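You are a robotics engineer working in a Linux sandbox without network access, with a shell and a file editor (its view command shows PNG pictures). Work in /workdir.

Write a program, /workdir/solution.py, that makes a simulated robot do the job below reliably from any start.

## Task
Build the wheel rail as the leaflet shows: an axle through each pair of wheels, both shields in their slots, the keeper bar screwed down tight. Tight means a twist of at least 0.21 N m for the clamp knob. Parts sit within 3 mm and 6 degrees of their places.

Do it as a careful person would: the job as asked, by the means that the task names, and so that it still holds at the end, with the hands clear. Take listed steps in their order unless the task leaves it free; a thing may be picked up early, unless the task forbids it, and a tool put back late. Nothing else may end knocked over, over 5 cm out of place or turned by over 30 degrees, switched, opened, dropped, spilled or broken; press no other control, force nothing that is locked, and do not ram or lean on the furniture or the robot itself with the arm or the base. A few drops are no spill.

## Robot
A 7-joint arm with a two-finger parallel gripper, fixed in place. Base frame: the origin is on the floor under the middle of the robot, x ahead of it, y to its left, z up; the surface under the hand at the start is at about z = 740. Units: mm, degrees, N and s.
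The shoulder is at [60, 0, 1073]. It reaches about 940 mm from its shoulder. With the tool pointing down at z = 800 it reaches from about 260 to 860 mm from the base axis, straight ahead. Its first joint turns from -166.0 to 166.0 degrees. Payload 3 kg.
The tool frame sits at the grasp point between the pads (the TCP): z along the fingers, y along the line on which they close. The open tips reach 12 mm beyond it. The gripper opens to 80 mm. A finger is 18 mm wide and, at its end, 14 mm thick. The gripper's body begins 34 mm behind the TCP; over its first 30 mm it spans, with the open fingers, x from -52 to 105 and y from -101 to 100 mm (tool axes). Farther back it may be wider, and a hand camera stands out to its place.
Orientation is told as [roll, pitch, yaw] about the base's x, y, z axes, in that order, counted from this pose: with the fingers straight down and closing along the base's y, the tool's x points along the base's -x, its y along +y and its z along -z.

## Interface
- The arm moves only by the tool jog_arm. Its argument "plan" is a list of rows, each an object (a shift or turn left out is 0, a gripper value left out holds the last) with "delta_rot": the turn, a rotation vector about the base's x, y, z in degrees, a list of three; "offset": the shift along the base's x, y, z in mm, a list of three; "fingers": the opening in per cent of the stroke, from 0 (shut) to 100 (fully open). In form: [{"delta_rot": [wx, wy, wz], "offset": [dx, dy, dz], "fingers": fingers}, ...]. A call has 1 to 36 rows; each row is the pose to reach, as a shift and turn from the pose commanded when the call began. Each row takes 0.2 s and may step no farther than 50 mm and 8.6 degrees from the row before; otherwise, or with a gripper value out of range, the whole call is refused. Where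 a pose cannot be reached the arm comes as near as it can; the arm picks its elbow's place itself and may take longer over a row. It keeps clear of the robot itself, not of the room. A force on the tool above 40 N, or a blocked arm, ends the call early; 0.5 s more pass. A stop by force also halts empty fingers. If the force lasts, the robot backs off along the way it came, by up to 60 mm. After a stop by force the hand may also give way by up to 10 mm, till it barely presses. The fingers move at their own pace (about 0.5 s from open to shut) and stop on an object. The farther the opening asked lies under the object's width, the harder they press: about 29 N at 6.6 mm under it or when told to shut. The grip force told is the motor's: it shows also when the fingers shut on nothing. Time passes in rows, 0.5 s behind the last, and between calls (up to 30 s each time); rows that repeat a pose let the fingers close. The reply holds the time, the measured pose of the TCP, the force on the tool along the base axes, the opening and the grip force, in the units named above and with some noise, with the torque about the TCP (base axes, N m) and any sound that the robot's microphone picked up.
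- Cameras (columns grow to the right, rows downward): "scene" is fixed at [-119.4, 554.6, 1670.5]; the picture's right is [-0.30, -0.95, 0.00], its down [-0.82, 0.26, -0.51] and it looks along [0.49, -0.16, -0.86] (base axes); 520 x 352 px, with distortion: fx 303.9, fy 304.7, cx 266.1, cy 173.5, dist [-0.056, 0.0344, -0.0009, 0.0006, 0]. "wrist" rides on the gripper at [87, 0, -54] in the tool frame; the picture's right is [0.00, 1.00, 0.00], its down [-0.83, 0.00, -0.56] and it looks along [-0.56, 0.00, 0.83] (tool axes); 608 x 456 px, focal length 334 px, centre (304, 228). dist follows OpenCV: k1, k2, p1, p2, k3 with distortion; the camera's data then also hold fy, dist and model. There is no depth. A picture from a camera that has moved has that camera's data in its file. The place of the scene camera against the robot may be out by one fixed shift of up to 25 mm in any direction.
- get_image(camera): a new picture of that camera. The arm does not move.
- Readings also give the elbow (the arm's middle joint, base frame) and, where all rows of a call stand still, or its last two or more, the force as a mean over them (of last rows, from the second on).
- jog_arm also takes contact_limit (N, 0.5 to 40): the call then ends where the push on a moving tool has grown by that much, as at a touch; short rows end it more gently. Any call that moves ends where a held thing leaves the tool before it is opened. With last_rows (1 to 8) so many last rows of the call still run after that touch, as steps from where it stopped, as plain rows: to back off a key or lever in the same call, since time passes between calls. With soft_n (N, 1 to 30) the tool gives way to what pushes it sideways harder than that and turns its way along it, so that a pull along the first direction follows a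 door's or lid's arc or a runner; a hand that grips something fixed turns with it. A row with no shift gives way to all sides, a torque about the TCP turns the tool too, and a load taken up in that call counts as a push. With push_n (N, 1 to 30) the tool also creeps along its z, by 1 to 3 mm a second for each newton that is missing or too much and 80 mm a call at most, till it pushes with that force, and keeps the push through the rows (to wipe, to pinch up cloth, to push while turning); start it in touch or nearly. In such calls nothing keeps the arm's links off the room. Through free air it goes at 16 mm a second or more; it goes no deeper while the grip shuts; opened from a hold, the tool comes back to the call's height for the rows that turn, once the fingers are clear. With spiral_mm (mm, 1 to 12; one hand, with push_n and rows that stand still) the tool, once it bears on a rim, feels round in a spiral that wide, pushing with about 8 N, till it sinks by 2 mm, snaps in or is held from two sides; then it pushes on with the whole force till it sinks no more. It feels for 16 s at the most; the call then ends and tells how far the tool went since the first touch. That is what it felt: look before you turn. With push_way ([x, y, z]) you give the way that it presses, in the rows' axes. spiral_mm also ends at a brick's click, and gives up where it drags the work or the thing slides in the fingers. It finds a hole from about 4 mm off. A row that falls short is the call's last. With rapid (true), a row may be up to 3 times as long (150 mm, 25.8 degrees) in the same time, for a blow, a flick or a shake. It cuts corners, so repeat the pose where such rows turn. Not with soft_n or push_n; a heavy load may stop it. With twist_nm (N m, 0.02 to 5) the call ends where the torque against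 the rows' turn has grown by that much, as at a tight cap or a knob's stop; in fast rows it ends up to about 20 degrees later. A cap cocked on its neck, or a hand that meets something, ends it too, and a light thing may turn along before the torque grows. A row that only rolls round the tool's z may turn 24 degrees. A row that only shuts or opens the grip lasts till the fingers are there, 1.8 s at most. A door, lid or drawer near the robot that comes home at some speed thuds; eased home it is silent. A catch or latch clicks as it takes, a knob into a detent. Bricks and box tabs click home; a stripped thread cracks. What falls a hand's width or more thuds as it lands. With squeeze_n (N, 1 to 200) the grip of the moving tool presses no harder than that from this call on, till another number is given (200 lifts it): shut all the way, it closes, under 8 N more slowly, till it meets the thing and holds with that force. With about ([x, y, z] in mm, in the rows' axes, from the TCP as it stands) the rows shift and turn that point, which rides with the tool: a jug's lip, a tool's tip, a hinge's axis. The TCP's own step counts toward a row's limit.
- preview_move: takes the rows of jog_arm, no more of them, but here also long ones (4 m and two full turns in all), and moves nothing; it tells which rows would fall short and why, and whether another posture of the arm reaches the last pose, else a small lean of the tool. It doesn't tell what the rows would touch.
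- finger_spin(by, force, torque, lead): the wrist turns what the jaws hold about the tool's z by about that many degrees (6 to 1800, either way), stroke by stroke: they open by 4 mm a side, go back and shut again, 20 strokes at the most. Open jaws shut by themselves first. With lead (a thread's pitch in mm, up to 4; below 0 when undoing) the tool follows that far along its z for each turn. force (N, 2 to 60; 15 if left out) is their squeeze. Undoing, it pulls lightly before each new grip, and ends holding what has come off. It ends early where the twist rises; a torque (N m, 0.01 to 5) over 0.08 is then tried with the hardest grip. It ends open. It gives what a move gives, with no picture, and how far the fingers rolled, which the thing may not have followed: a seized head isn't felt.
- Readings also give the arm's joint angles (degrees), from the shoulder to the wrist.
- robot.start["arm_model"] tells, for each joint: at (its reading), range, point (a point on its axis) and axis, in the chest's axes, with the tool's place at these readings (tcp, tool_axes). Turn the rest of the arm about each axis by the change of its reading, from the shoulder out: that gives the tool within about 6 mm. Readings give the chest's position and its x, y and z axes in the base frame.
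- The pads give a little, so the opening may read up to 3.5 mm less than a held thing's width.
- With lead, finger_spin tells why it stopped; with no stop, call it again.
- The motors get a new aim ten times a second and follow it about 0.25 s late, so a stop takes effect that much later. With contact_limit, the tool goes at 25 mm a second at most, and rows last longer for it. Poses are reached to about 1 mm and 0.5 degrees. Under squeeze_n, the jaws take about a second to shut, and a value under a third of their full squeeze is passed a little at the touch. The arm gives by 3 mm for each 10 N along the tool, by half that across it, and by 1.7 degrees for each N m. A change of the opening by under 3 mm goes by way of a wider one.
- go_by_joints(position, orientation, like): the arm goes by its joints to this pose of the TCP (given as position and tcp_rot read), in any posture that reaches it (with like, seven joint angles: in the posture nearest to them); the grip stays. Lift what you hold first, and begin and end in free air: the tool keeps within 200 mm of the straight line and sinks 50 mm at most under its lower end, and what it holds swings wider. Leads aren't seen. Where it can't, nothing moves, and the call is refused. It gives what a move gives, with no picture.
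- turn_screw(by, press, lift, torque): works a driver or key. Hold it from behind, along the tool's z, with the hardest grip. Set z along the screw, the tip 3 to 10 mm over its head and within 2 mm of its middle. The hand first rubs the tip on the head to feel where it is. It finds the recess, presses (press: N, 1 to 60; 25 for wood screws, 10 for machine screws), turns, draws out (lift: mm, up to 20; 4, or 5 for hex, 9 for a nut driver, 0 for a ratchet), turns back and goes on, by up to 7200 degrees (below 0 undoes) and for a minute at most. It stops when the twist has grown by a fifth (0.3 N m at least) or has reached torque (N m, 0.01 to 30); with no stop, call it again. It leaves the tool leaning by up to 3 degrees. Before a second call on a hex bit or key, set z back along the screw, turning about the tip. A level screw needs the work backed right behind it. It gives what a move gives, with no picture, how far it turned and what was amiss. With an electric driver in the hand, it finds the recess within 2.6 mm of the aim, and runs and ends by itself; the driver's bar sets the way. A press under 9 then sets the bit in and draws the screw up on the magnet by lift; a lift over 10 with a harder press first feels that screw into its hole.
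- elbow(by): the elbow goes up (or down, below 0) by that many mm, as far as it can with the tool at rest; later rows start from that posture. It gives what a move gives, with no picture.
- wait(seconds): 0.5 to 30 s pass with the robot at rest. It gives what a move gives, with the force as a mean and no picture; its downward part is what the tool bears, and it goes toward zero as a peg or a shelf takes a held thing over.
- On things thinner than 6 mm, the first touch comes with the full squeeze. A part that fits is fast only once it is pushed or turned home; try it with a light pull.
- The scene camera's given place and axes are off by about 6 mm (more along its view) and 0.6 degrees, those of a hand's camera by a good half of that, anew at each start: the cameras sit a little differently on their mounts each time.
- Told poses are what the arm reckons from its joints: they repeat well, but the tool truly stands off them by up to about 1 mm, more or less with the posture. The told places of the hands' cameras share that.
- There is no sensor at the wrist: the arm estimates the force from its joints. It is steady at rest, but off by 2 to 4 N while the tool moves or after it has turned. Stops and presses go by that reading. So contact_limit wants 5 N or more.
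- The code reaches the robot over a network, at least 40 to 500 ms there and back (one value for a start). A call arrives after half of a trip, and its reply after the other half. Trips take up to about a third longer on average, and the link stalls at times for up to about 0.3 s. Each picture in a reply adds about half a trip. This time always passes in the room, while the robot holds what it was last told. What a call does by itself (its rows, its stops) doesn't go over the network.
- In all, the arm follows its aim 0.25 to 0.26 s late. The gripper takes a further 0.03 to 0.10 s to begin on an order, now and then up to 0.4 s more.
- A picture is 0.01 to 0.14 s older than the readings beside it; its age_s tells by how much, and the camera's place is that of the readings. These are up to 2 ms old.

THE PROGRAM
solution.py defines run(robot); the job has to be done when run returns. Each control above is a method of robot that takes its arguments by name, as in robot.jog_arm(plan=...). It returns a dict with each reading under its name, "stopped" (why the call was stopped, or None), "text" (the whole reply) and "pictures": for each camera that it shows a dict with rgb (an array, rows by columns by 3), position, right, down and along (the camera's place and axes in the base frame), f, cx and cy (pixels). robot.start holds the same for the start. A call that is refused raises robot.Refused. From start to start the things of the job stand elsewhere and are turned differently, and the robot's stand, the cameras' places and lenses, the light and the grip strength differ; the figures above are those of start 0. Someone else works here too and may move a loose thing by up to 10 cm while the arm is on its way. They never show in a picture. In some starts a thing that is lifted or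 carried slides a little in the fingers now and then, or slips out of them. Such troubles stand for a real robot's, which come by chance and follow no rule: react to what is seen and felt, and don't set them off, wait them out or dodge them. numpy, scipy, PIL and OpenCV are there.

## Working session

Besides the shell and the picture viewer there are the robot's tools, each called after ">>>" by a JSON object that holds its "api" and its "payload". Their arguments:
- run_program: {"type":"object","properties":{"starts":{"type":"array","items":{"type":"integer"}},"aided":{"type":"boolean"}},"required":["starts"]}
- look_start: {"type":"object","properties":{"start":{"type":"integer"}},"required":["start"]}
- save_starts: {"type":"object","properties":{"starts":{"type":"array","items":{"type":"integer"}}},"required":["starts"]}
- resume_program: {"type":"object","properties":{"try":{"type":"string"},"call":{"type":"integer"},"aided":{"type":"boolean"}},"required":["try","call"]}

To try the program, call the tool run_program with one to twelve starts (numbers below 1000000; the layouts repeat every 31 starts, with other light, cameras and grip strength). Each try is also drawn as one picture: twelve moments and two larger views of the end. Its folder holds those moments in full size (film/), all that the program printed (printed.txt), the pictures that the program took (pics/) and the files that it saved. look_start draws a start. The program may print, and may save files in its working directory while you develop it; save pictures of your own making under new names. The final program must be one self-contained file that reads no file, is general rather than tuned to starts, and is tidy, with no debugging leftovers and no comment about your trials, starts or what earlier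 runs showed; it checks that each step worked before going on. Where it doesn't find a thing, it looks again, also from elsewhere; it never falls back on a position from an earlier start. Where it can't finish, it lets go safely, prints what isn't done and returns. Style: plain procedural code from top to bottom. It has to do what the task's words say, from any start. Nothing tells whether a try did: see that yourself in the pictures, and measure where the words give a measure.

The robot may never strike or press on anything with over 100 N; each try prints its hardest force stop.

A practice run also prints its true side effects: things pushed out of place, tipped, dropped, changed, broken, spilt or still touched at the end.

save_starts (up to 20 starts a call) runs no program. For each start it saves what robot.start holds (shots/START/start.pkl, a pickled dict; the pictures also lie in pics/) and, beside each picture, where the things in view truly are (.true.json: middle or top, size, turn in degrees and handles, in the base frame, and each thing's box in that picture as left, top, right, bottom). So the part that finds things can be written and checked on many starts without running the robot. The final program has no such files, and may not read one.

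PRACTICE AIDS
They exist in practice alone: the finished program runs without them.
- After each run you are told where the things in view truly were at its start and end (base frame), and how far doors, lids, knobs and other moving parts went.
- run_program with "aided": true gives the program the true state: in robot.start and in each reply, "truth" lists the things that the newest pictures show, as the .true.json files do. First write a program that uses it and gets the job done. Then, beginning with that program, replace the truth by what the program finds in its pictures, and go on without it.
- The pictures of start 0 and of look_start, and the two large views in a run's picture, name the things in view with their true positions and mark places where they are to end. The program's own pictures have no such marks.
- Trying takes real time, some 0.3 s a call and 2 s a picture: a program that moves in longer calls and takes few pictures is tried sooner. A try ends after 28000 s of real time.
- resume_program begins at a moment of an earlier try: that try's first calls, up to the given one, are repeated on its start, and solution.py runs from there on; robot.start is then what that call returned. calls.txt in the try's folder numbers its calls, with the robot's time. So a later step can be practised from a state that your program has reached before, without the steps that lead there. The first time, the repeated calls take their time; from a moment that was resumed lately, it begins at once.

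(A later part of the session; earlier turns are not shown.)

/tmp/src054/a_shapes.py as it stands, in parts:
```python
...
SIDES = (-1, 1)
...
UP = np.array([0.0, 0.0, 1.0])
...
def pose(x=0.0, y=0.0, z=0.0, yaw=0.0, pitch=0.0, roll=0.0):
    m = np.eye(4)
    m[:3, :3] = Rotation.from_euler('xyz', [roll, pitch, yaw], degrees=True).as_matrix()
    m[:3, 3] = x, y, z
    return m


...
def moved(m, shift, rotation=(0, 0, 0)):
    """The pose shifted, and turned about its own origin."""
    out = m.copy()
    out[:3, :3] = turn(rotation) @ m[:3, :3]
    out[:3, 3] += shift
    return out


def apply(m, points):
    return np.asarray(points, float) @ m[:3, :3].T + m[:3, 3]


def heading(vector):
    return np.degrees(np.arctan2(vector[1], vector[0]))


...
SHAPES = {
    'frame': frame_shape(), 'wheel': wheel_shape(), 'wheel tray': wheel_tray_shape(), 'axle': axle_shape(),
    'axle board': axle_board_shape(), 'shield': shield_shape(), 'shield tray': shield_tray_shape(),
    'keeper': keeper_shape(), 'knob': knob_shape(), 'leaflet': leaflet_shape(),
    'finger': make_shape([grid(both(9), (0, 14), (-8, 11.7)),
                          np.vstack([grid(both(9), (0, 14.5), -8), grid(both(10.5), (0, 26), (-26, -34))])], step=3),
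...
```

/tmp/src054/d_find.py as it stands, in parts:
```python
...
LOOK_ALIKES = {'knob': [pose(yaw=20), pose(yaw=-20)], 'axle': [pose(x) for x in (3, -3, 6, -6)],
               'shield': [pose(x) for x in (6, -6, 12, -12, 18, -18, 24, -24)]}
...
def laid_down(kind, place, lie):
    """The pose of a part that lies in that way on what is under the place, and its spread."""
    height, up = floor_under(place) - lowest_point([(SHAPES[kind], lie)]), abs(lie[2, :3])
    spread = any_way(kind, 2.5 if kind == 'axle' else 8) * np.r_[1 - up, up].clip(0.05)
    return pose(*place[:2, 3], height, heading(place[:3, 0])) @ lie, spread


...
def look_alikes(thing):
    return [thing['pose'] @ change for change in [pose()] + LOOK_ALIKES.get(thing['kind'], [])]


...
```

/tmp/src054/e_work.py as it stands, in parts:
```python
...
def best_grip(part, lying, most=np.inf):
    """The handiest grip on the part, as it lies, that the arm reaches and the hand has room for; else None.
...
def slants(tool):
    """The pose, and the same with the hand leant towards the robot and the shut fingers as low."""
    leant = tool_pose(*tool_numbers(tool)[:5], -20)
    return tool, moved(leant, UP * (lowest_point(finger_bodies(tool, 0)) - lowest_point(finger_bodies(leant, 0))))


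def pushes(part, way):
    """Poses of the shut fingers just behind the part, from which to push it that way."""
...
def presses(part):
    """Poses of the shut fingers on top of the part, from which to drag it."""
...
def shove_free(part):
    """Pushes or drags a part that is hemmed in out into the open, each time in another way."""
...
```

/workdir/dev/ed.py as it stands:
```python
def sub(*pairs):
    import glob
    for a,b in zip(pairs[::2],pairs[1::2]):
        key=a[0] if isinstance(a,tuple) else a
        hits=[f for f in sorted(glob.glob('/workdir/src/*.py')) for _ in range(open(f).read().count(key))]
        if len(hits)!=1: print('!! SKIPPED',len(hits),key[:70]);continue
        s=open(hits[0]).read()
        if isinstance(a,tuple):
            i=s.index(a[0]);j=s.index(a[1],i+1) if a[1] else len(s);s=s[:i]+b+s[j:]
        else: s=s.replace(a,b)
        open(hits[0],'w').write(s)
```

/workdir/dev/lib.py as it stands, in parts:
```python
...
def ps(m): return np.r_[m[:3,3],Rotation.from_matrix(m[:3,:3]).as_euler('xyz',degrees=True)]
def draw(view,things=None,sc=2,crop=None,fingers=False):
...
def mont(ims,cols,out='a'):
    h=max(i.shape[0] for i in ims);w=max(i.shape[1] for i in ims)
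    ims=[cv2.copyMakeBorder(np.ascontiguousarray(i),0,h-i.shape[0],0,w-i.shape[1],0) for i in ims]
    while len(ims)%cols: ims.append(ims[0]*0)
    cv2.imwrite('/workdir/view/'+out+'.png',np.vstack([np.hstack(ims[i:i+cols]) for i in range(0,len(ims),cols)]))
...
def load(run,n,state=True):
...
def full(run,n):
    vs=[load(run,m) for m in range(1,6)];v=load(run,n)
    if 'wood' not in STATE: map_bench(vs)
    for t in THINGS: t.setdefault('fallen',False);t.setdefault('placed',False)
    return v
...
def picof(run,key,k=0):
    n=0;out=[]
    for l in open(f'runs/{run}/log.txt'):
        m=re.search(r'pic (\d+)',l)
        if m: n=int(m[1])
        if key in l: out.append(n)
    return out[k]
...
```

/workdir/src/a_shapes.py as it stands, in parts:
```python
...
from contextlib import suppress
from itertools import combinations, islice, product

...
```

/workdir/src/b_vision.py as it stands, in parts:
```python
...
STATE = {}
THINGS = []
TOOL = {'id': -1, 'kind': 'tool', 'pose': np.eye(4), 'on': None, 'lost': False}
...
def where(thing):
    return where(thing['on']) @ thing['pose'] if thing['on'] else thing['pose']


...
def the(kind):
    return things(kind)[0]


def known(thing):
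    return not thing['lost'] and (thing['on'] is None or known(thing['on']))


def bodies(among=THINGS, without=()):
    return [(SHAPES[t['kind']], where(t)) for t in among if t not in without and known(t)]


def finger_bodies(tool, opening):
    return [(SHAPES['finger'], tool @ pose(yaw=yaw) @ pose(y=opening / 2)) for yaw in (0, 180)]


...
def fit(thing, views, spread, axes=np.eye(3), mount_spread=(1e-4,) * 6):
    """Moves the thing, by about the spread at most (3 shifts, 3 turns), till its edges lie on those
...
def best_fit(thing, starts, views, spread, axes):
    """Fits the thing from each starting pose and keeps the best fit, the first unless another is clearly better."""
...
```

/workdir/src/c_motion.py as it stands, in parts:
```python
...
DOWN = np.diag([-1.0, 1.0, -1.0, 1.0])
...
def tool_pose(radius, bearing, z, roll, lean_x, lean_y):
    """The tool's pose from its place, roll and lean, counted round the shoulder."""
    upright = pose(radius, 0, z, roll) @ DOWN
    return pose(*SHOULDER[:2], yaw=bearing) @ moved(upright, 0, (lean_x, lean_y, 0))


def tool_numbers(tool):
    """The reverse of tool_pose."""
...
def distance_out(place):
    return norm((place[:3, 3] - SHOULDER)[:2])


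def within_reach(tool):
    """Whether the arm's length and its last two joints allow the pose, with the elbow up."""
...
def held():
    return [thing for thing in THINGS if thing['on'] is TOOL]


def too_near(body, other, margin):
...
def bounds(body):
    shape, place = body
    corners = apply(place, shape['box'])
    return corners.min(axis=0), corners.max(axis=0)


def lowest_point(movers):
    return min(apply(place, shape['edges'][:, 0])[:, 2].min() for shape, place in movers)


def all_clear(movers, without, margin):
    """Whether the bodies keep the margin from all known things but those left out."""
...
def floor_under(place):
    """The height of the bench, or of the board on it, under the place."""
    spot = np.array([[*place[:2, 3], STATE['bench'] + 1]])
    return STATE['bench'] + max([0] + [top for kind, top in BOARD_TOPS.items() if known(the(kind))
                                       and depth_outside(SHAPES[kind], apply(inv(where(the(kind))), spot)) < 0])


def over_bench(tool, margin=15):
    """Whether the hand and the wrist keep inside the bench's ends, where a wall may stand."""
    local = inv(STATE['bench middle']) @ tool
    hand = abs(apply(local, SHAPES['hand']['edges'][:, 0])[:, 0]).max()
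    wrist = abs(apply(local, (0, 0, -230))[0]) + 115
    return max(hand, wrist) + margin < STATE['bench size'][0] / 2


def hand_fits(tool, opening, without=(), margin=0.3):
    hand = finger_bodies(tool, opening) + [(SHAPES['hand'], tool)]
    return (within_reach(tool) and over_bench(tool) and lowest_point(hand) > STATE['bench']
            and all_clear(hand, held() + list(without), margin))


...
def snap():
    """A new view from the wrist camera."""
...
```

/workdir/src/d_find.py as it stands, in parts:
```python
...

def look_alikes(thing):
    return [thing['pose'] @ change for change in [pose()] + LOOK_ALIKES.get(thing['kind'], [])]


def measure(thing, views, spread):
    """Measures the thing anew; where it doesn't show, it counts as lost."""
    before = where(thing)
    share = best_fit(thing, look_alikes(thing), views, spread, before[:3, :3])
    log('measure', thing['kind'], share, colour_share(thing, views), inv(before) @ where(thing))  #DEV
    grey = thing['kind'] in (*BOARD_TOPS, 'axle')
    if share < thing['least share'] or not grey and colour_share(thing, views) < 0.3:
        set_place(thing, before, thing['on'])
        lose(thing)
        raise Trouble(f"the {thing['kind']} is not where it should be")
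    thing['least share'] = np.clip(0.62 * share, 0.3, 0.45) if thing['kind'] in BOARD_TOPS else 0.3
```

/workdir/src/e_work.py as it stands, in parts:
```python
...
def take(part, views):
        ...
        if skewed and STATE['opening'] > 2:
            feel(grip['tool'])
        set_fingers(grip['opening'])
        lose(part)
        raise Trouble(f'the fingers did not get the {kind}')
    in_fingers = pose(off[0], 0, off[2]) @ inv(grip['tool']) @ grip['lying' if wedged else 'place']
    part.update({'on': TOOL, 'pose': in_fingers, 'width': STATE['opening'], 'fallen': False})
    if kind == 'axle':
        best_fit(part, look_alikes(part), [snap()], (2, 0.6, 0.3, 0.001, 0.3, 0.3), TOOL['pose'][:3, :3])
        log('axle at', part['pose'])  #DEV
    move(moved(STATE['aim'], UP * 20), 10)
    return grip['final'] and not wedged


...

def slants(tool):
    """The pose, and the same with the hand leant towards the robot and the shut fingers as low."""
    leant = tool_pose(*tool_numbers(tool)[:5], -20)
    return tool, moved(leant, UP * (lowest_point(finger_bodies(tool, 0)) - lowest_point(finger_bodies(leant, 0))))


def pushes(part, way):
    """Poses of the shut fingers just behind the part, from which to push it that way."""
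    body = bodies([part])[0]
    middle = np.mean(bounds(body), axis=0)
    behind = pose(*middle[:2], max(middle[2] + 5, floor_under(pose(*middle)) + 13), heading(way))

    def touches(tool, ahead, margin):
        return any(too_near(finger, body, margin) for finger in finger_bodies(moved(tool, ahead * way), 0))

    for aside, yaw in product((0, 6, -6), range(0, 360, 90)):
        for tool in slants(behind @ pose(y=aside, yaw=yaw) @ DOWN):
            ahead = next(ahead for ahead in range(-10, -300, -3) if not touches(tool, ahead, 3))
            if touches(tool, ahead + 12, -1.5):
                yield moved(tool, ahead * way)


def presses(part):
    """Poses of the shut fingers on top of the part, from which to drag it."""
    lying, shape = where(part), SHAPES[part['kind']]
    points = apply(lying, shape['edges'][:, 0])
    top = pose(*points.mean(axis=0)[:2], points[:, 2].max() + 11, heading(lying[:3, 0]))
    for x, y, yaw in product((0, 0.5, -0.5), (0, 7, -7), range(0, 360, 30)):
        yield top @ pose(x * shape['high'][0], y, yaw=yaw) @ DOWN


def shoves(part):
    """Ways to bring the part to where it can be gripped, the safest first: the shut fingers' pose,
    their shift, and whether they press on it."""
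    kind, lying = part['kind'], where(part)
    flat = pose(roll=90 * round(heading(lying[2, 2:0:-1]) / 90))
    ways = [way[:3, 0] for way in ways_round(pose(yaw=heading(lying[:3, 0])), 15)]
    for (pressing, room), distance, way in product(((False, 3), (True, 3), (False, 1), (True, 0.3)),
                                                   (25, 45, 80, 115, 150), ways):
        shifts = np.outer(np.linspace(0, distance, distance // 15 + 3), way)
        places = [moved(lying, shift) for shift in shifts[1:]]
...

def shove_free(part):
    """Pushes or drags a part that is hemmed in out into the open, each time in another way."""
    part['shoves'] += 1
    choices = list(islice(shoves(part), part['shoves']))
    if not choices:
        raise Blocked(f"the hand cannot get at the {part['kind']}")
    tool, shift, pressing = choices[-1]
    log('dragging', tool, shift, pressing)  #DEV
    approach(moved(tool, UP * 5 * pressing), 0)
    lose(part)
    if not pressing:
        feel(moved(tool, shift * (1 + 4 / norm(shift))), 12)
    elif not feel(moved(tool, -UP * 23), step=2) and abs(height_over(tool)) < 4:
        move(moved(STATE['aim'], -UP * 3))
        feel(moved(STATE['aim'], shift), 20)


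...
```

View /workdir/view/a.png

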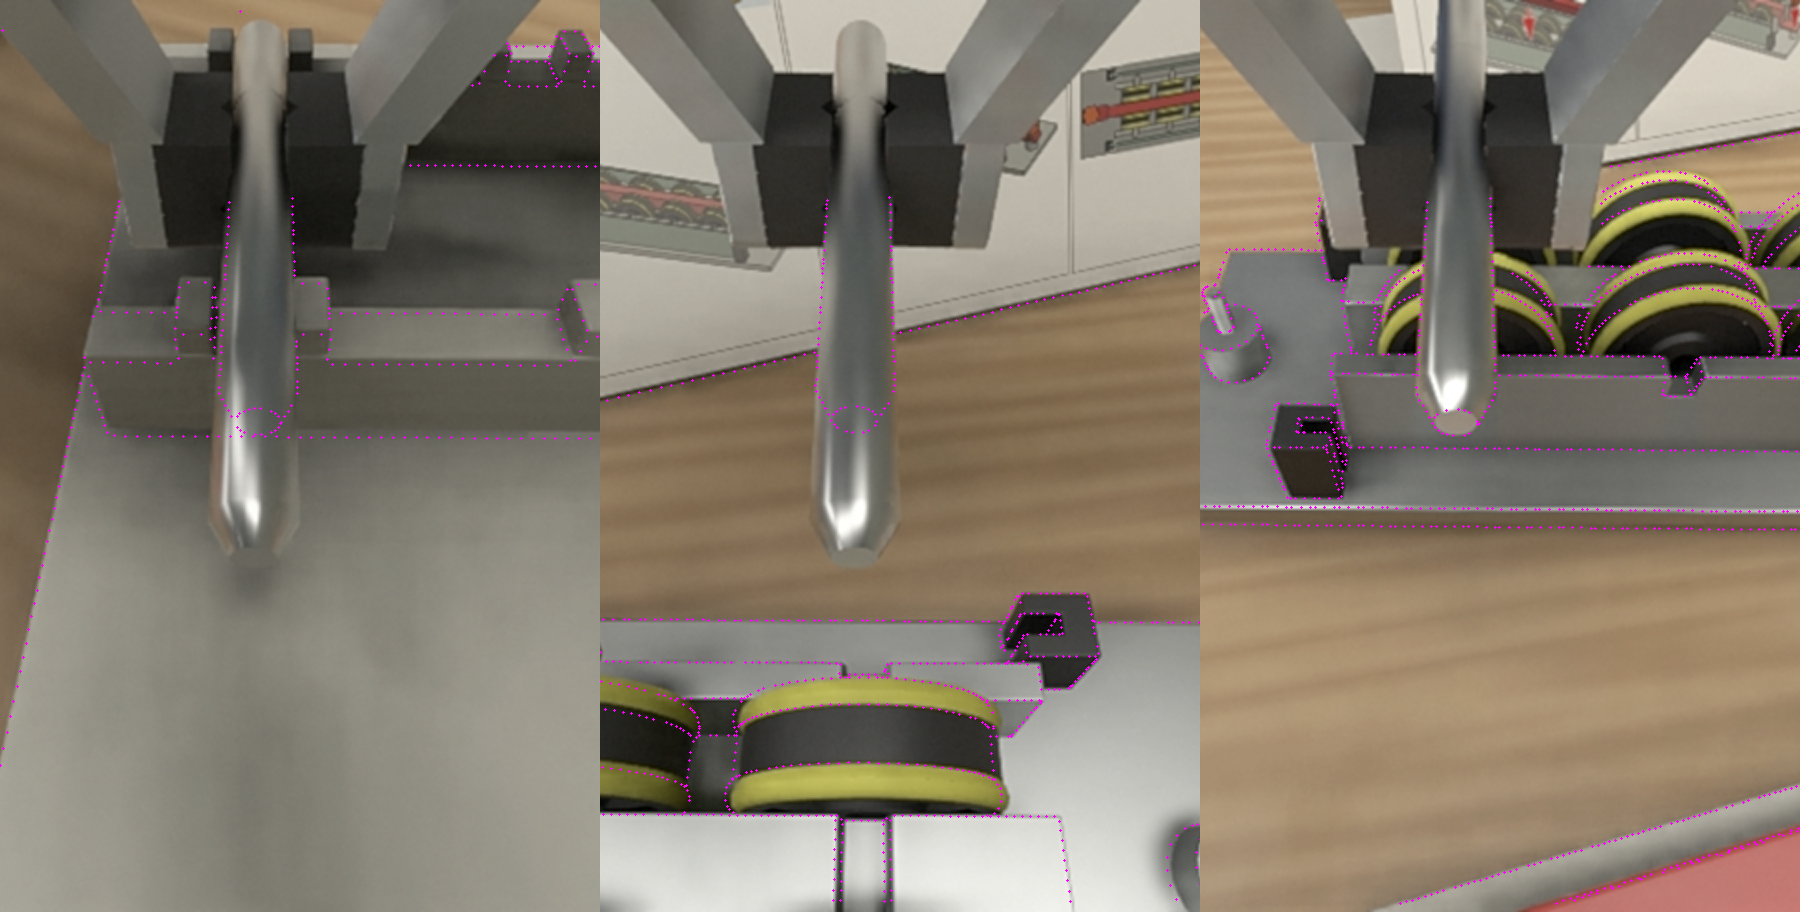

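```bash
cd /workdir; export OMP_NUM_THREADS=1; cat > dev/t_inhand.py <<'EOF'
exec(open('dev/lib.py').read())
log=lambda *a:0
res=[];t0=time.time()
for r in sorted(glob.glob('runs/0[3-9]*'))[::-1]:
    if not os.path.exists(r+'/log.txt'): continue
    run=r[5:];n=0;cnt=0
    for l in open(r+'/log.txt'):
        m=re.search(r'pic (\d+)',l)
        if m: n=int(m[1])
        if 'gripped axle' in l: final=l.strip().endswith('True')
        if 'axle at' in l:
            try: v=load(run,n)
            except Exception: continue
            p=held()[0];P=p['pose'];f=[]
            xs=[0]+[s*x for x in range(3,25,3) for s in SIDES]
            for x in xs:
                p['pose']=P@pose(x);s=fit(p,[v],(2, 0.6, 0.3, 0.001, 0.3, 0.3), TOOL['pose'][:3, :3]);f.append((s,p['pose'][0,3]))
            res.append((run,n,final,P[0,3],np.array(f)))
    if time.time()-t0>500: break
pickle.dump(res,open('/tmp/inhand.pkl','wb'))
print(len(res))
for run,n,final,x0,f in res:
    k=np.argmax(f[:,0]*np.r_[1,[.84]*(len(f)-1)])
    if abs(f[k,1]-x0)>3: print(run,n,final,round(x0),f[0],f[k])
EOF
python dev/t_inhand.py; cat /tmp/seekK0.txt /tmp/seekS1.txt
```

```text
667
054_start7 50 True 0 [0.46 1.32] [0.67 6.41]
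054_start28 47 True 0 [0.43 0.99] [0.51 7.09]
054_start28 52 True 0 [0.27 1.51] [0.52 9.68]
054_start28 57 True 0 [0.4  1.48] [0.49 5.61]
054_start28 60 True 0 [0.37 1.97] [0.53 6.07]
054_start28 78 False -1 [ 0.   -0.56] [  0.07 -15.7 ]
054_start28 90 False 0 [0.5  0.13] [ 0.67 23.75]
054_start25 88 True 0 [ 0.4  -0.47] [ 0.57 12.29]
054_start14 35 True 0 [0.55 1.98] [0.78 6.16]
054_start14 68 True -1 [0.37 0.89] [0.66 6.04]
045_start19 56 False 36 [ 0.56 35.24] [ 0.69 54.24]
045_start11 49 True 0 [0.45 2.22] [0.64 6.15]
045_start11 52 True 0 [0.47 1.79] [0.65 6.56]
043_start6 35 True 0 [0.36 1.51] [0.59 6.05]
041_start155 38 True 0 [ 0.39 -0.48] [ 0.68 -5.71]
041_start153 41 True 0 [0.43 2.14] [0.77 6.5 ]
041_start148 35 True 0 [0.3  1.56] [0.62 6.84]
039_start126 41 True 0 [0.31 1.81] [0.65 6.15]
039_start126 44 True -1 [ 0.36 -0.85] [0.61 6.27]
038_start25 65 False -14 [  0.21 -13.89] [  0.4  -35.45]
038_start25 84 True 0 [0.3  0.01] [ 0.4  22.49]
038_start23 21 False 0 [ 0.54 -1.5 ] [  0.77 -16.17]
038_start23 24 True 0 [0.36 1.01] [0.59 9.88]
038_start23 131 True 0 [0.35 1.94] [0.43 6.11]
038_start23 136 True 0 [0.23 0.88] [ 0.51 -4.57]
038_start0 21 True 0 [0.37 0.09] [0.53 7.4 ]
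038_start0 31 True 0 [0.43 1.42] [0.6  5.99]
038_start0 41 True 0 [0.28 1.23] [0.52 5.82]
038_start0 85 True 0 [0.31 1.69] [0.57 6.64]
038_start0 97 False -2 [ 0.32 -0.88] [  0.58 -13.5 ]
036_start7 56 True 0 [0.46 1.7 ] [0.81 6.38]
036_start7 65 False 0 [ 0.58 -0.7 ] [ 0.89 24.66]
036_start26 86 False -13 [  0.48 -11.69] [  0.62 -10.2 ]
035_start94 38 True 0 [0.45 2.15] [0.66 6.62]
034_start9 104 False 0 [0.38 1.74] [0.58 5.72]
034_start7 79 True 0 [0.4  1.13] [0.62 9.25]
034_start15 87 True 1 [0.4  1.24] [ 0.66 17.16]
031_start8 56 False 13 [ 0.15 13.28] [ 0.36 -2.91]
031_start8 71 False 0 [ 0.64 -1.39] [ 0.77 23.94]
031_start7 41 True 0 [0.49 0.68] [0.63 6.63]
031_start7 53 True 0 [0.59 0.54] [0.86 6.52]
031_start2 47 False 3 [0.38 1.84] [  0.49 -18.04]
031_start12 67 False 14 [ 0.35 13.33] [ 0.43 -5.03]
031_start1 56 True 0 [0.34 0.7 ] [0.59 7.48]
030_start2 41 True 0 [0.54 0.33] [0.75 7.01]
025_start47 74 knob 3 [ 701 -136  744    4   -5   17] [ 699 -138  741    0    2   18]
034_start7 196 keeper 3 [722 232 770 -89   0  18] [744 239 769 -88   0  18]
036_start5 178 knob 3 [402 332 758  90   0   0] [393 324 758 -89  60 -44]
036_start5 154 knob 3 [490 480 790   0   0   0] [476 480 804 -97   3 -83]
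[0, 0, 0, 0, 0, 0, 0, 0, 0, 1, 0, 0, 0, 0, 0, 0, 0, 0, 1, 4, 0, 0, 0, 0, 0, 0, 0, 0, 0, 0, 0, 0, 0, 0, 0, 1, 0, 1, 0, 0, 0, 0, 1, 0, 1, 0, 0, 0, 0, 0, 0, 0, 22, 0, 0, 0, 0, 0, 0, 0, 1, 0, 0, 0, 0, 0, 1, 0, 0, 0, 0, 0, 0, 0, 0, 1, 0, 0, 0, 0, 0, 0, 0, 0, 0, 0, 0, 0, 0, 0, 0, 1, 0, 0, 0, 0, 0, 0, 0, 1, 0, 0, 0, 0, 0, 0, 0, 0, 0, 0, 0, 0, 0, 0, 0, 0, 0, 0, 0, 0, 0, 0, 0, 2, 0, 0, 12, 19] 13.3
```

```bash
cd /workdir; cat > /tmp/e.py <<'EOF'
exec(open('dev/ed.py').read())
sub('''        best_fit(part, look_alikes(part), [snap()], (2, 0.6, 0.3, 0.001, 0.3, 0.3), TOOL['pose'][:3, :3])
''','''        starts = [in_fingers @ pose(x) for x in sorted(range(-24, 25, 3), key=abs)]
        best_fit(part, starts, [snap()], (2, 0.6, 0.3, 0.001, 0.3, 0.3), TOOL['pose'][:3, :3])
''')
sub('''    return grip['final'] and not wedged
''','''    return grip['final'] and not wedged and not (kind == 'axle' and abs(part['pose'][0, 3]) > 10)
''')
sub('''def look_alikes(thing):
    return [thing['pose'] @ change for change in [pose()] + LOOK_ALIKES.get(thing['kind'], [])]


''','')
sub('''    share = best_fit(thing, look_alikes(thing), views, spread, before[:3, :3])
''','''    starts = [thing['pose'] @ change for change in [pose()] + LOOK_ALIKES.get(thing['kind'], [])]
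    share = best_fit(thing, starts, views, spread, before[:3, :3])
''')
EOF
python /tmp/e.py; grep -n look_alikes src/*.py; sleep 120; cat /tmp/seekS1.txt
```

```text
(no output)
```

```bash
cd /workdir; for r in 12 14 6 5 21; do echo "== $r"; grep -E "INJECTED|sought|TROUBLE|dragging|FAILED|gripped (axle|shield)" runs/054_start$r/log.txt | tail -n 9 | cut -c1-170; done
cat > /tmp/t2.py <<'EOF'
exec(open('dev/lib.py').read())
ims=[]
for r in (12,14,6,5,21):
    run=f'054_start{r}';n=picof(run,'sought',-1)
    for m in (n-1,):
        v=load(run,m);load(run,n+1); ims.append(draw(v,[t for t in THINGS if t['fallen'] or t['kind']=='leaflet'],1))
mont(ims,3)
EOF
python /tmp/t2.py
```

```text
== 12
379 TROUBLE the axle has slipped out of the fingers [624.2 533.3 881.7 -179.9 -0.10 -139.2] 0.00
385 sought axle True [622.1 528.7 763.2 0.00 28.3 36.8]
401 gripped axle 7.00 [-0.07 -0.13 0.08] [772.6 43.2 762.9 -5.72 -0.22 3.67] 8.00 False
420 gripped axle 7.00 [0.36 0.35 0.07] [687.8 22.0 764.9 24.3 0.00 0.00] 8.00 True
450 sought axle True [579.3 625.9 742.6 0.00 -0.00 -43.6]
450 TROUBLE the hand cannot get at the axle [493.5 647.6 949.0 -160.1 -0.10 -129.4] 80.10
469 sought axle True [578.6 628.6 740.6 0.00 0.05 136.3]
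469 TROUBLE the hand cannot get at the axle [499.0 644.8 935.3 -160.0 0.10 -129.8] 80.10
469 ==== FAILED 11 axle
== 14
488 sought axle True [708.6 465.6 743.3 -0.00 -1.19 125.3]
488 dragging [702.9 461.6 759.1 -180.0 0.00 -114.7] [-36.7 -26.0 0.00] True
536 sought axle True [700.3 459.8 744.4 0.00 -0.01 125.7]
536 dragging [650.8 500.3 753.4 -180.0 0.00 -129.3] [61.9 -50.7 0.00] False
582 sought axle True [723.5 460.4 744.4 0.00 -0.01 130.3]
582 TROUBLE the hand cannot get at the axle [627.0 497.2 945.3 -159.8 -0.10 -144.6] 79.90
610 sought axle True [723.9 460.3 743.4 -0.00 -0.04 -49.5]
610 TROUBLE the hand cannot get at the axle [648.8 501.6 951.9 -160.0 -0.20 -145.1] 79.90
610 ==== FAILED 11 axle
== 6
775 sought axle True [298.8 368.6 747.9 0.00 0.74 -55.4]
775 dragging [298.8 368.6 763.4 -180.0 0.00 -145.4] [24.9 2.01 0.00] True
822 sought axle True [305.3 364.2 749.6 -0.00 0.00 123.2]
822 dragging [305.3 364.2 764.6 180.0 0.00 33.2] [24.5 -5.13 0.00] True
875 sought axle True [318.2 358.0 749.6 -0.00 0.00 -56.3]
886 TROUBLE the hand cannot get at the axle [306.1 385.8 881.8 170.3 0.10 -56.5] 79.90
895 sought axle True [318.5 357.4 749.6 -0.00 -0.00 -56.1]
905 TROUBLE the hand cannot get at the axle [306.1 385.5 882.1 170.1 0.10 -55.9] 79.90
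905 ==== FAILED 11 axle
== 5
1162 dragging [602.3 503.4 822.7 180.0 0.00 141.8] [19.7 -15.4 0.00] True
1186 sought shield True [622.6 525.6 742.2 -89.2 0.11 125.9]
1186 TROUBLE the hand cannot get at the shield [528.5 534.9 940.1 -160.2 -0.20 -137.4] 80.00
1212 gripped shield 3.10 [-0.37 0.32 0.05] [406.2 44.6 788.0 88.9 -0.00 0.00] 3.80 True
1248 sought shield True [622.6 525.3 742.5 -89.1 -0.02 126.1]
1248 TROUBLE the hand cannot get at the shield [553.3 552.2 921.4 -159.9 0.00 -136.8] 80.00
1268 sought shield True [622.6 525.4 742.8 -88.4 -0.00 126.0]
1268 TROUBLE the hand cannot get at the shield [551.1 556.3 935.1 -160.1 0.10 -137.0] 80.00
1268 ==== FAILED 13 shield
== 21
657 TROUBLE the keeper is not where it should be [422.2 462.6 968.1 180.0 0.20 -127.9] 80.10
665 sought shield True [507.6 571.1 741.7 -90.0 0.01 -51.2]
665 TROUBLE the hand cannot get at the shield [422.0 462.8 968.2 -179.9 -0.10 -127.9] 80.10
702 gripped shield 3.40 [0.48 -0.55 -0.17] [368.0 60.3 788.1 71.5 0.00 -0.00] 3.80 True
738 sought shield True [507.7 570.9 742.4 89.6 0.17 -51.1]
738 TROUBLE the hand cannot get at the shield [438.1 577.7 899.0 -157.8 -24.3 -137.5] 79.80
767 sought shield True [507.1 571.0 742.6 89.7 0.07 -51.1]
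767 TROUBLE the hand cannot get at the shield [437.1 579.1 901.9 -158.1 -24.4 -137.6] 79.80
767 ==== FAILED 13 shield
```

View /workdir/view/a.png

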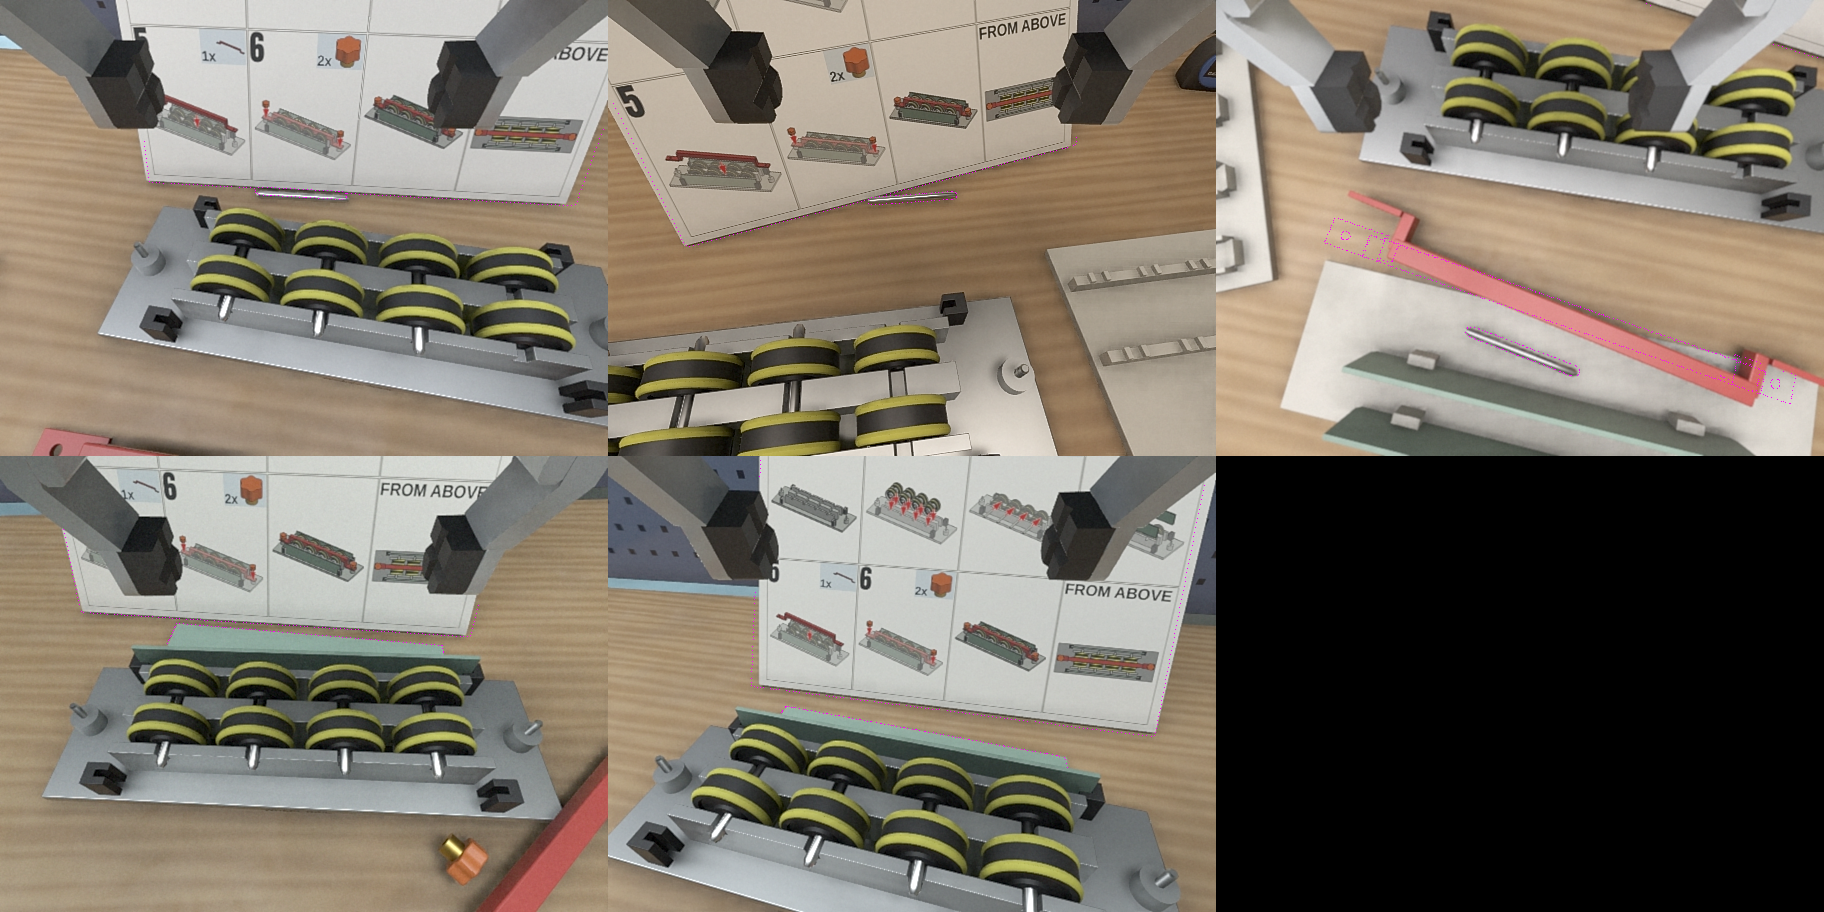

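```bash
cd /workdir; export OMP_NUM_THREADS=1; cat /tmp/seekS1.txt; cat > dev/t_why2.py <<'EOF'
exec(open('dev/lib.py').read())
def why(tool,part,room):
    hand = finger_bodies(tool, 0) + [(SHAPES['hand'], tool)]
    if not within_reach(tool): return 'reach'
    if not over_bench(tool): return 'wall'
    if lowest_point(hand) <= STATE['bench']: return 'bench'
    for t in THINGS:
        if t is not part and known(t):
            for i,h in enumerate(hand):
                if too_near(h,bodies([t])[0],room): return 'FFH'[i]+':'+t['kind']
    return 'ok'
from collections import Counter
for r in map(int,sys.argv[1:]):
    run=f'054_start{r}';n=picof(run,'sought',-1);full(run,n+1)
    part=[t for t in THINGS if t['fallen'] and not t['lost']][0];kind=part['kind'];lying=where(part);L=where(the('leaflet'))
    print(run,kind,'in leaflet',ps(inv(L)@lying),'frame',ps(inv(L)@where(the('frame'))),'out',distance_out(lying))
    flat = pose(roll=90 * round(heading(lying[2, 2:0:-1]) / 90))
    for ang in (0,15,-15,180,165,195,90,-90):
        way=pose(yaw=heading(lying[:3,0])+ang)[:3,0];s=''
        for d in (25,45,80,115,150,200,250,300):
            p=moved(lying,d*way)
            s+=' %d:%s%s'%(d,'C-'[not all_clear([(SHAPES[kind],p)],[part],-2.5)],'G-'[not best_grip(part,laid_down(kind,p,flat)[0])])
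        print(' ',ang,(inv(L)[:3,:3]@way).round(1)[:2],s,dict(Counter(why(t,part,1) for t in pushes(part,way))))
    print('  presses',Counter(why(moved(t,-.7*UP),part,.3) for t in presses(part)))
EOF
python dev/t_why2.py 12 14 5 21
```

```text
054_start12 axle in leaflet [-57.4   -5.09   2.01   0.     0.05 179.99] frame [   2.04 -118.67   -0.      0.01   -0.02   -5.56] out 814.8886278075698
  0 [-1.  0.]  25:C- 45:C- 80:C- 115:C- 150:C- 200:C- 250:C- 300:C- {'reach': 12, 'F:leaflet': 2, 'H:frame': 4}
  15 [-1.  -0.3]  25:C- 45:C- 80:C- 115:C- 150:-G 200:CG 250:CG 300:CG {'reach': 11, 'H:frame': 5}
  -15 [-1.   0.3]  25:-- 45:-- 80:-- 115:-- 150:-- 200:-- 250:C- 300:C- {'reach': 9, 'H:frame': 1}
  180 [ 1. -0.]  25:C- 45:C- 80:C- 115:C- 150:C- 200:C- 250:C- 300:C- {'reach': 12, 'H:frame': 8}
  165 [ 1.  -0.3]  25:C- 45:C- 80:C- 115:C- 150:C- 200:C- 250:-G 300:-G {'reach': 12, 'H:frame': 4}
  195 [1.  0.3]  25:-- 45:-- 80:-- 115:-- 150:-- 200:-- 250:-- 300:-- {'reach': 10}
  90 [-0. -1.]  25:C- 45:-- 80:-- 115:-- 150:-- 200:C- 250:C- 300:-G {'reach': 12, 'F:leaflet': 3, 'H:frame': 9}
  -90 [0. 1.]  25:-- 45:-- 80:-- 115:-- 150:-- 200:C- 250:C- 300:C- {'reach': 10, 'H:frame': 2}
  presses Counter({'reach': 108})
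054_start14 axle in leaflet [  5.28 -15.82   3.04   0.    -0.04 -13.73] frame [-158.08 -167.05   -0.      0.01   -0.    -12.2 ] out 807.8616944660347
  0 [ 1.  -0.2]  25:C- 45:C- 80:C- 115:C- 150:C- 200:C- 250:C- 300:C- {'reach': 12, 'F:leaflet': 7, 'H:frame': 1}
  15 [1. 0.]  25:C- 45:C- 80:C- 115:C- 150:C- 200:C- 250:-- 300:C- {'H:leaflet': 5, 'reach': 5}
  -15 [ 0.9 -0.5]  25:C- 45:CG 80:CG 115:CG 150:CG 200:C- 250:C- 300:-G {'reach': 10, 'F:leaflet': 6}
  180 [-1.   0.2]  25:-- 45:-- 80:-- 115:-- 150:-- 200:-- 250:-- 300:C- {'reach': 12, 'ok': 8, 'H:leaflet': 2}
  165 [-0.9  0.5]  25:-- 45:-- 80:-- 115:-- 150:-- 200:-- 250:-- 300:-- {'reach': 10}
  195 [-1. -0.]  25:C- 45:C- 80:C- 115:C- 150:C- 200:C- 250:CG 300:CG {'reach': 11, 'H:leaflet': 4, 'ok': 1}
  90 [0.2 1. ]  25:-- 45:-- 80:-- 115:-- 150:-- 200:-- 250:C- 300:C- {'ok': 3, 'H:leaflet': 9}
  -90 [-0.2 -1. ]  25:C- 45:CG 80:CG 115:C- 150:-- 200:-- 250:C- 300:-- {'reach': 12, 'F:leaflet': 12}
  presses Counter({'reach': 108})
054_start5 shield in leaflet [ 41.05 -38.21   3.18 -88.35  -0.   178.59] frame [  48.13 -133.81   -0.01    0.01   -0.04    2.6 ] out 769.7337719350982
  0 [-1.  0.]  25:C- 45:C- 80:C- 115:C- 150:C- 200:C- 250:C- 300:C- {'F:frame': 12, 'H:leaflet': 3, 'H:frame': 6, 'ok': 3}
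  15 [-1.  -0.2]  25:-- 45:-- 80:-- 115:-- 150:-G 200:-G 250:-G 300:-G {'reach': 4, 'H:frame': 2}
  -15 [-1.   0.3]  25:C- 45:C- 80:-- 115:-- 150:-- 200:-- 250:-- 300:-- {'F:frame': 2}
  180 [ 1. -0.]  25:C- 45:C- 80:CG 115:CG 150:CG 200:CG 250:CG 300:CG {'reach': 15, 'H:frame': 9}
  165 [ 1.  -0.3]  25:-- 45:-- 80:-- 115:-G 150:-G 200:-G 250:-G 300:-G {'reach': 5, 'H:frame': 1}
  195 [1.  0.2]  25:C- 45:C- 80:-- 115:-- 150:-- 200:-- 250:-- 300:-- {'F:frame': 2}
  90 [-0. -1.]  25:-- 45:-- 80:-- 115:-- 150:-- 200:C- 250:C- 300:CG {'reach': 12, 'F:leaflet': 3, 'H:frame': 9}
  -90 [0. 1.]  25:-- 45:-- 80:-- 115:-- 150:-- 200:-- 250:C- 300:C- {'F:frame': 12}
  presses Counter({'H:leaflet': 67, 'H:wheel': 23, 'reach': 18})
054_start21 shield in leaflet [-19.61 -59.5    2.82  89.68   0.07  -3.44] frame [ -25.09 -144.52   -0.      0.01   -0.01   -3.32] out 725.2337402371287
  0 [ 1.  -0.1]  25:C- 45:C- 80:CG 115:CG 150:CG 200:-G 250:-G 300:-G {'reach': 6, 'ok': 3, 'H:frame': 6, 'H:leaflet': 5, 'F:frame': 4}
  15 [1.  0.2]  25:C- 45:C- 80:C- 115:C- 150:CG 200:-G 250:-G 300:-- {'F:frame': 4}
  -15 [ 0.9 -0.3]  25:-- 45:-- 80:-G 115:-G 150:-G 200:-G 250:-G 300:-G {'reach': 5, 'H:frame': 1}
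  180 [-1.   0.1]  25:C- 45:C- 80:C- 115:C- 150:C- 200:C- 250:C- 300:C- {'F:frame': 12, 'H:shield': 1, 'H:frame': 4, 'ok': 3, 'H:wheel': 1, 'H:leaflet': 3}
  165 [-0.9  0.3]  25:C- 45:C- 80:C- 115:-- 150:-- 200:-- 250:-- 300:-- {'F:frame': 3, 'reach': 1}
  195 [-1.  -0.2]  25:-- 45:-- 80:-- 115:-G 150:-G 200:-G 250:-G 300:-G {'H:leaflet': 3, 'H:frame': 2, 'ok': 1}
  90 [0.1 1. ]  25:C- 45:-- 80:-- 115:-- 150:-- 200:-- 250:-- 300:C- {'F:frame': 12}
  -90 [-0.1 -1. ]  25:-- 45:-- 80:-- 115:-- 150:-- 200:C- 250:C- 300:CG {'H:leaflet': 3, 'H:shield': 3, 'H:frame': 15, 'H:wheel': 3}
  presses Counter({'H:leaflet': 42, 'H:wheel': 39, 'reach': 18, 'F:frame': 9})
```

```bash
cd /workdir; export OMP_NUM_THREADS=1; cat /tmp/seekS1.txt; cat > /tmp/e.py <<'EOF'
exec(open('dev/ed.py').read())
sub(('def slants(tool):','def shove_free(part):'),'''def slants(tool):
    """The pose, and the same with the hand leant to or from the robot and the shut fingers as low."""
    leant = [tool_pose(*tool_numbers(tool)[:5], lean) for lean in (0, -7, -13, -20, 8, 16)]
    return [moved(way, UP * (lowest_point(finger_bodies(tool, 0)) - lowest_point(finger_bodies(way, 0))))
            for way in leant if within_reach(way)]


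def pushes(part, way):
    """Poses of the shut fingers just behind the part, from which to push it that way."""
    body = bodies([part])[0]
    middle = np.mean(bounds(body), axis=0)
    behind = pose(*middle[:2], max(middle[2] + 5, floor_under(pose(*middle)) + 13), heading(way))

    def touches(tool, ahead, margin):
        return any(too_near(finger, body, margin) for finger in finger_bodies(moved(tool, ahead * way), 0))

    for aside, yaw in product((0, 6, -6), range(0, 360, 90)):
        upright = behind @ pose(y=aside, yaw=yaw) @ DOWN
        first = next(ahead for ahead in range(0, -300, -10) if not touches(upright, ahead - 20, 3))
        for tool in slants(moved(upright, first * way)):
            ahead = next(ahead for ahead in range(-4, -300, -3) if not touches(tool, ahead, 3))
            if touches(tool, ahead + 12, -1.5):
                yield moved(tool, ahead * way)


def presses(part):
    """Poses of the shut fingers on top of the part, from which to drag it. An axle wants them upright."""
    lying, shape = where(part), SHAPES[part['kind']]
    points = apply(lying, shape['edges'][:, 0])
    top = pose(*points.mean(axis=0)[:2], points[:, 2].max() + 11, heading(lying[:3, 0]))
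    for x, y, yaw in product((0, 0.5, -0.5, 0.85, -0.85), (0, 7, -7), range(0, 360, 30)):
        tool = top @ pose(x * shape['high'][0], y, yaw=yaw) @ DOWN
        yield from [tool] if part['kind'] == 'axle' else slants(tool)


def shoves(part):
    """Ways to bring the part to where it can be gripped, the safest first: the shut fingers' pose,
    their shift, and whether they press on it."""
    kind, lying = part['kind'], where(part)
    flat = pose(roll=90 * round(heading(lying[2, 2:0:-1]) / 90))
    ways = {angle: pose(yaw=heading(lying[:3, 0]) + angle)[:3, 0] for angle in (*range(0, 360, 15), 6, -6, 174, 186)}

    @cache
    def starts(angle):
        tools = presses(part) if angle is None else pushes(part, ways[angle])
        return [tool for tool in tools if hand_fits(tool, 0, [part])]

    @cache
    def can_grip(angle, distance):
        place = moved(lying, distance * ways[angle])
        return bool(best_grip(part, laid_down(kind, place, flat)[0]) or best_grip(part, place))

    for distances in ((25, 45, 80, 115, 150), (200, 260, 320)):
        for (pressing, room), distance, angle in product(((False, 3), (True, 3), (False, 1), (True, 0.3)),
                                                         distances, ways):
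            shifts = np.outer(np.linspace(distance, 0, distance // 15 + 3), ways[angle])
            if all_clear([(SHAPES[kind], moved(lying, s)) for s in shifts[:-1]], [part], -0.5 if room > 1 else -2.5):
                for tool in starts(None if pressing else angle):
                    if all(hand_fits(moved(tool, shift + UP * (room - 1)), 0, [part], room) for shift in shifts):
                        if can_grip(angle, distance) and can_grip(angle, distance - 10):
                            yield tool, shifts[0], pressing
                        break


''')
sub('from itertools import','from functools import cache\nfrom itertools import')
EOF
python /tmp/e.py; cat > dev/t_shove.py <<'EOF'
exec(open('dev/lib.py').read())
for r in map(int,sys.argv[1:]):
    run=f'054_start{r}';n=picof(run,'sought',-1);full(run,n+1)
    part=[t for t in THINGS if t['fallen'] and not t['lost']][0];L=where(the('leaflet'));t=time.time()
    for tool,shift,p in islice(shoves(part),2): print(r,n,ps(inv(L)@tool).round(),tool_numbers(tool).round(),(L[:3,:3].T@shift).round(),p,round(time.time()-t))
    print(r,'end',round(time.time()-t))
EOF
python dev/t_shove.py 12 14 5 21 6
```

```text
12 end 4
14 end 8
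5 197 [  41.  -45.   18. -179.   -8.  -91.] [763.  43. 758.  -7.   0.   8.] [115.  -3.   0.] True 12
5 197 [  41.  -45.   18. -179.   -8.  -91.] [763.  43. 758.  -7.   0.   8.] [150.  -4.   0.] True 12
5 end 12
21 112 [ -20.  -59.   18. -178.   -8.  -94.] [725.  52. 757. -13.   0.   8.] [115.  -7.   0.] True 26
21 112 [ -20.  -59.   18. -178.   -8.  -94.] [725.  52. 757. -13.   0.   8.] [150.  -9.   0.] True 28
21 end 28
6 125 [ -50. -336.   18.  180.   -0.  -75.] [457.  62. 759. -13.   0.   0.] [24.  6. -0.] False 4
6 125 [  78. -326.   18. -180.    0.   90.] [423.  46. 759. 168.   0.   0.] [-25.   0.   0.] False 8
6 end 8
```

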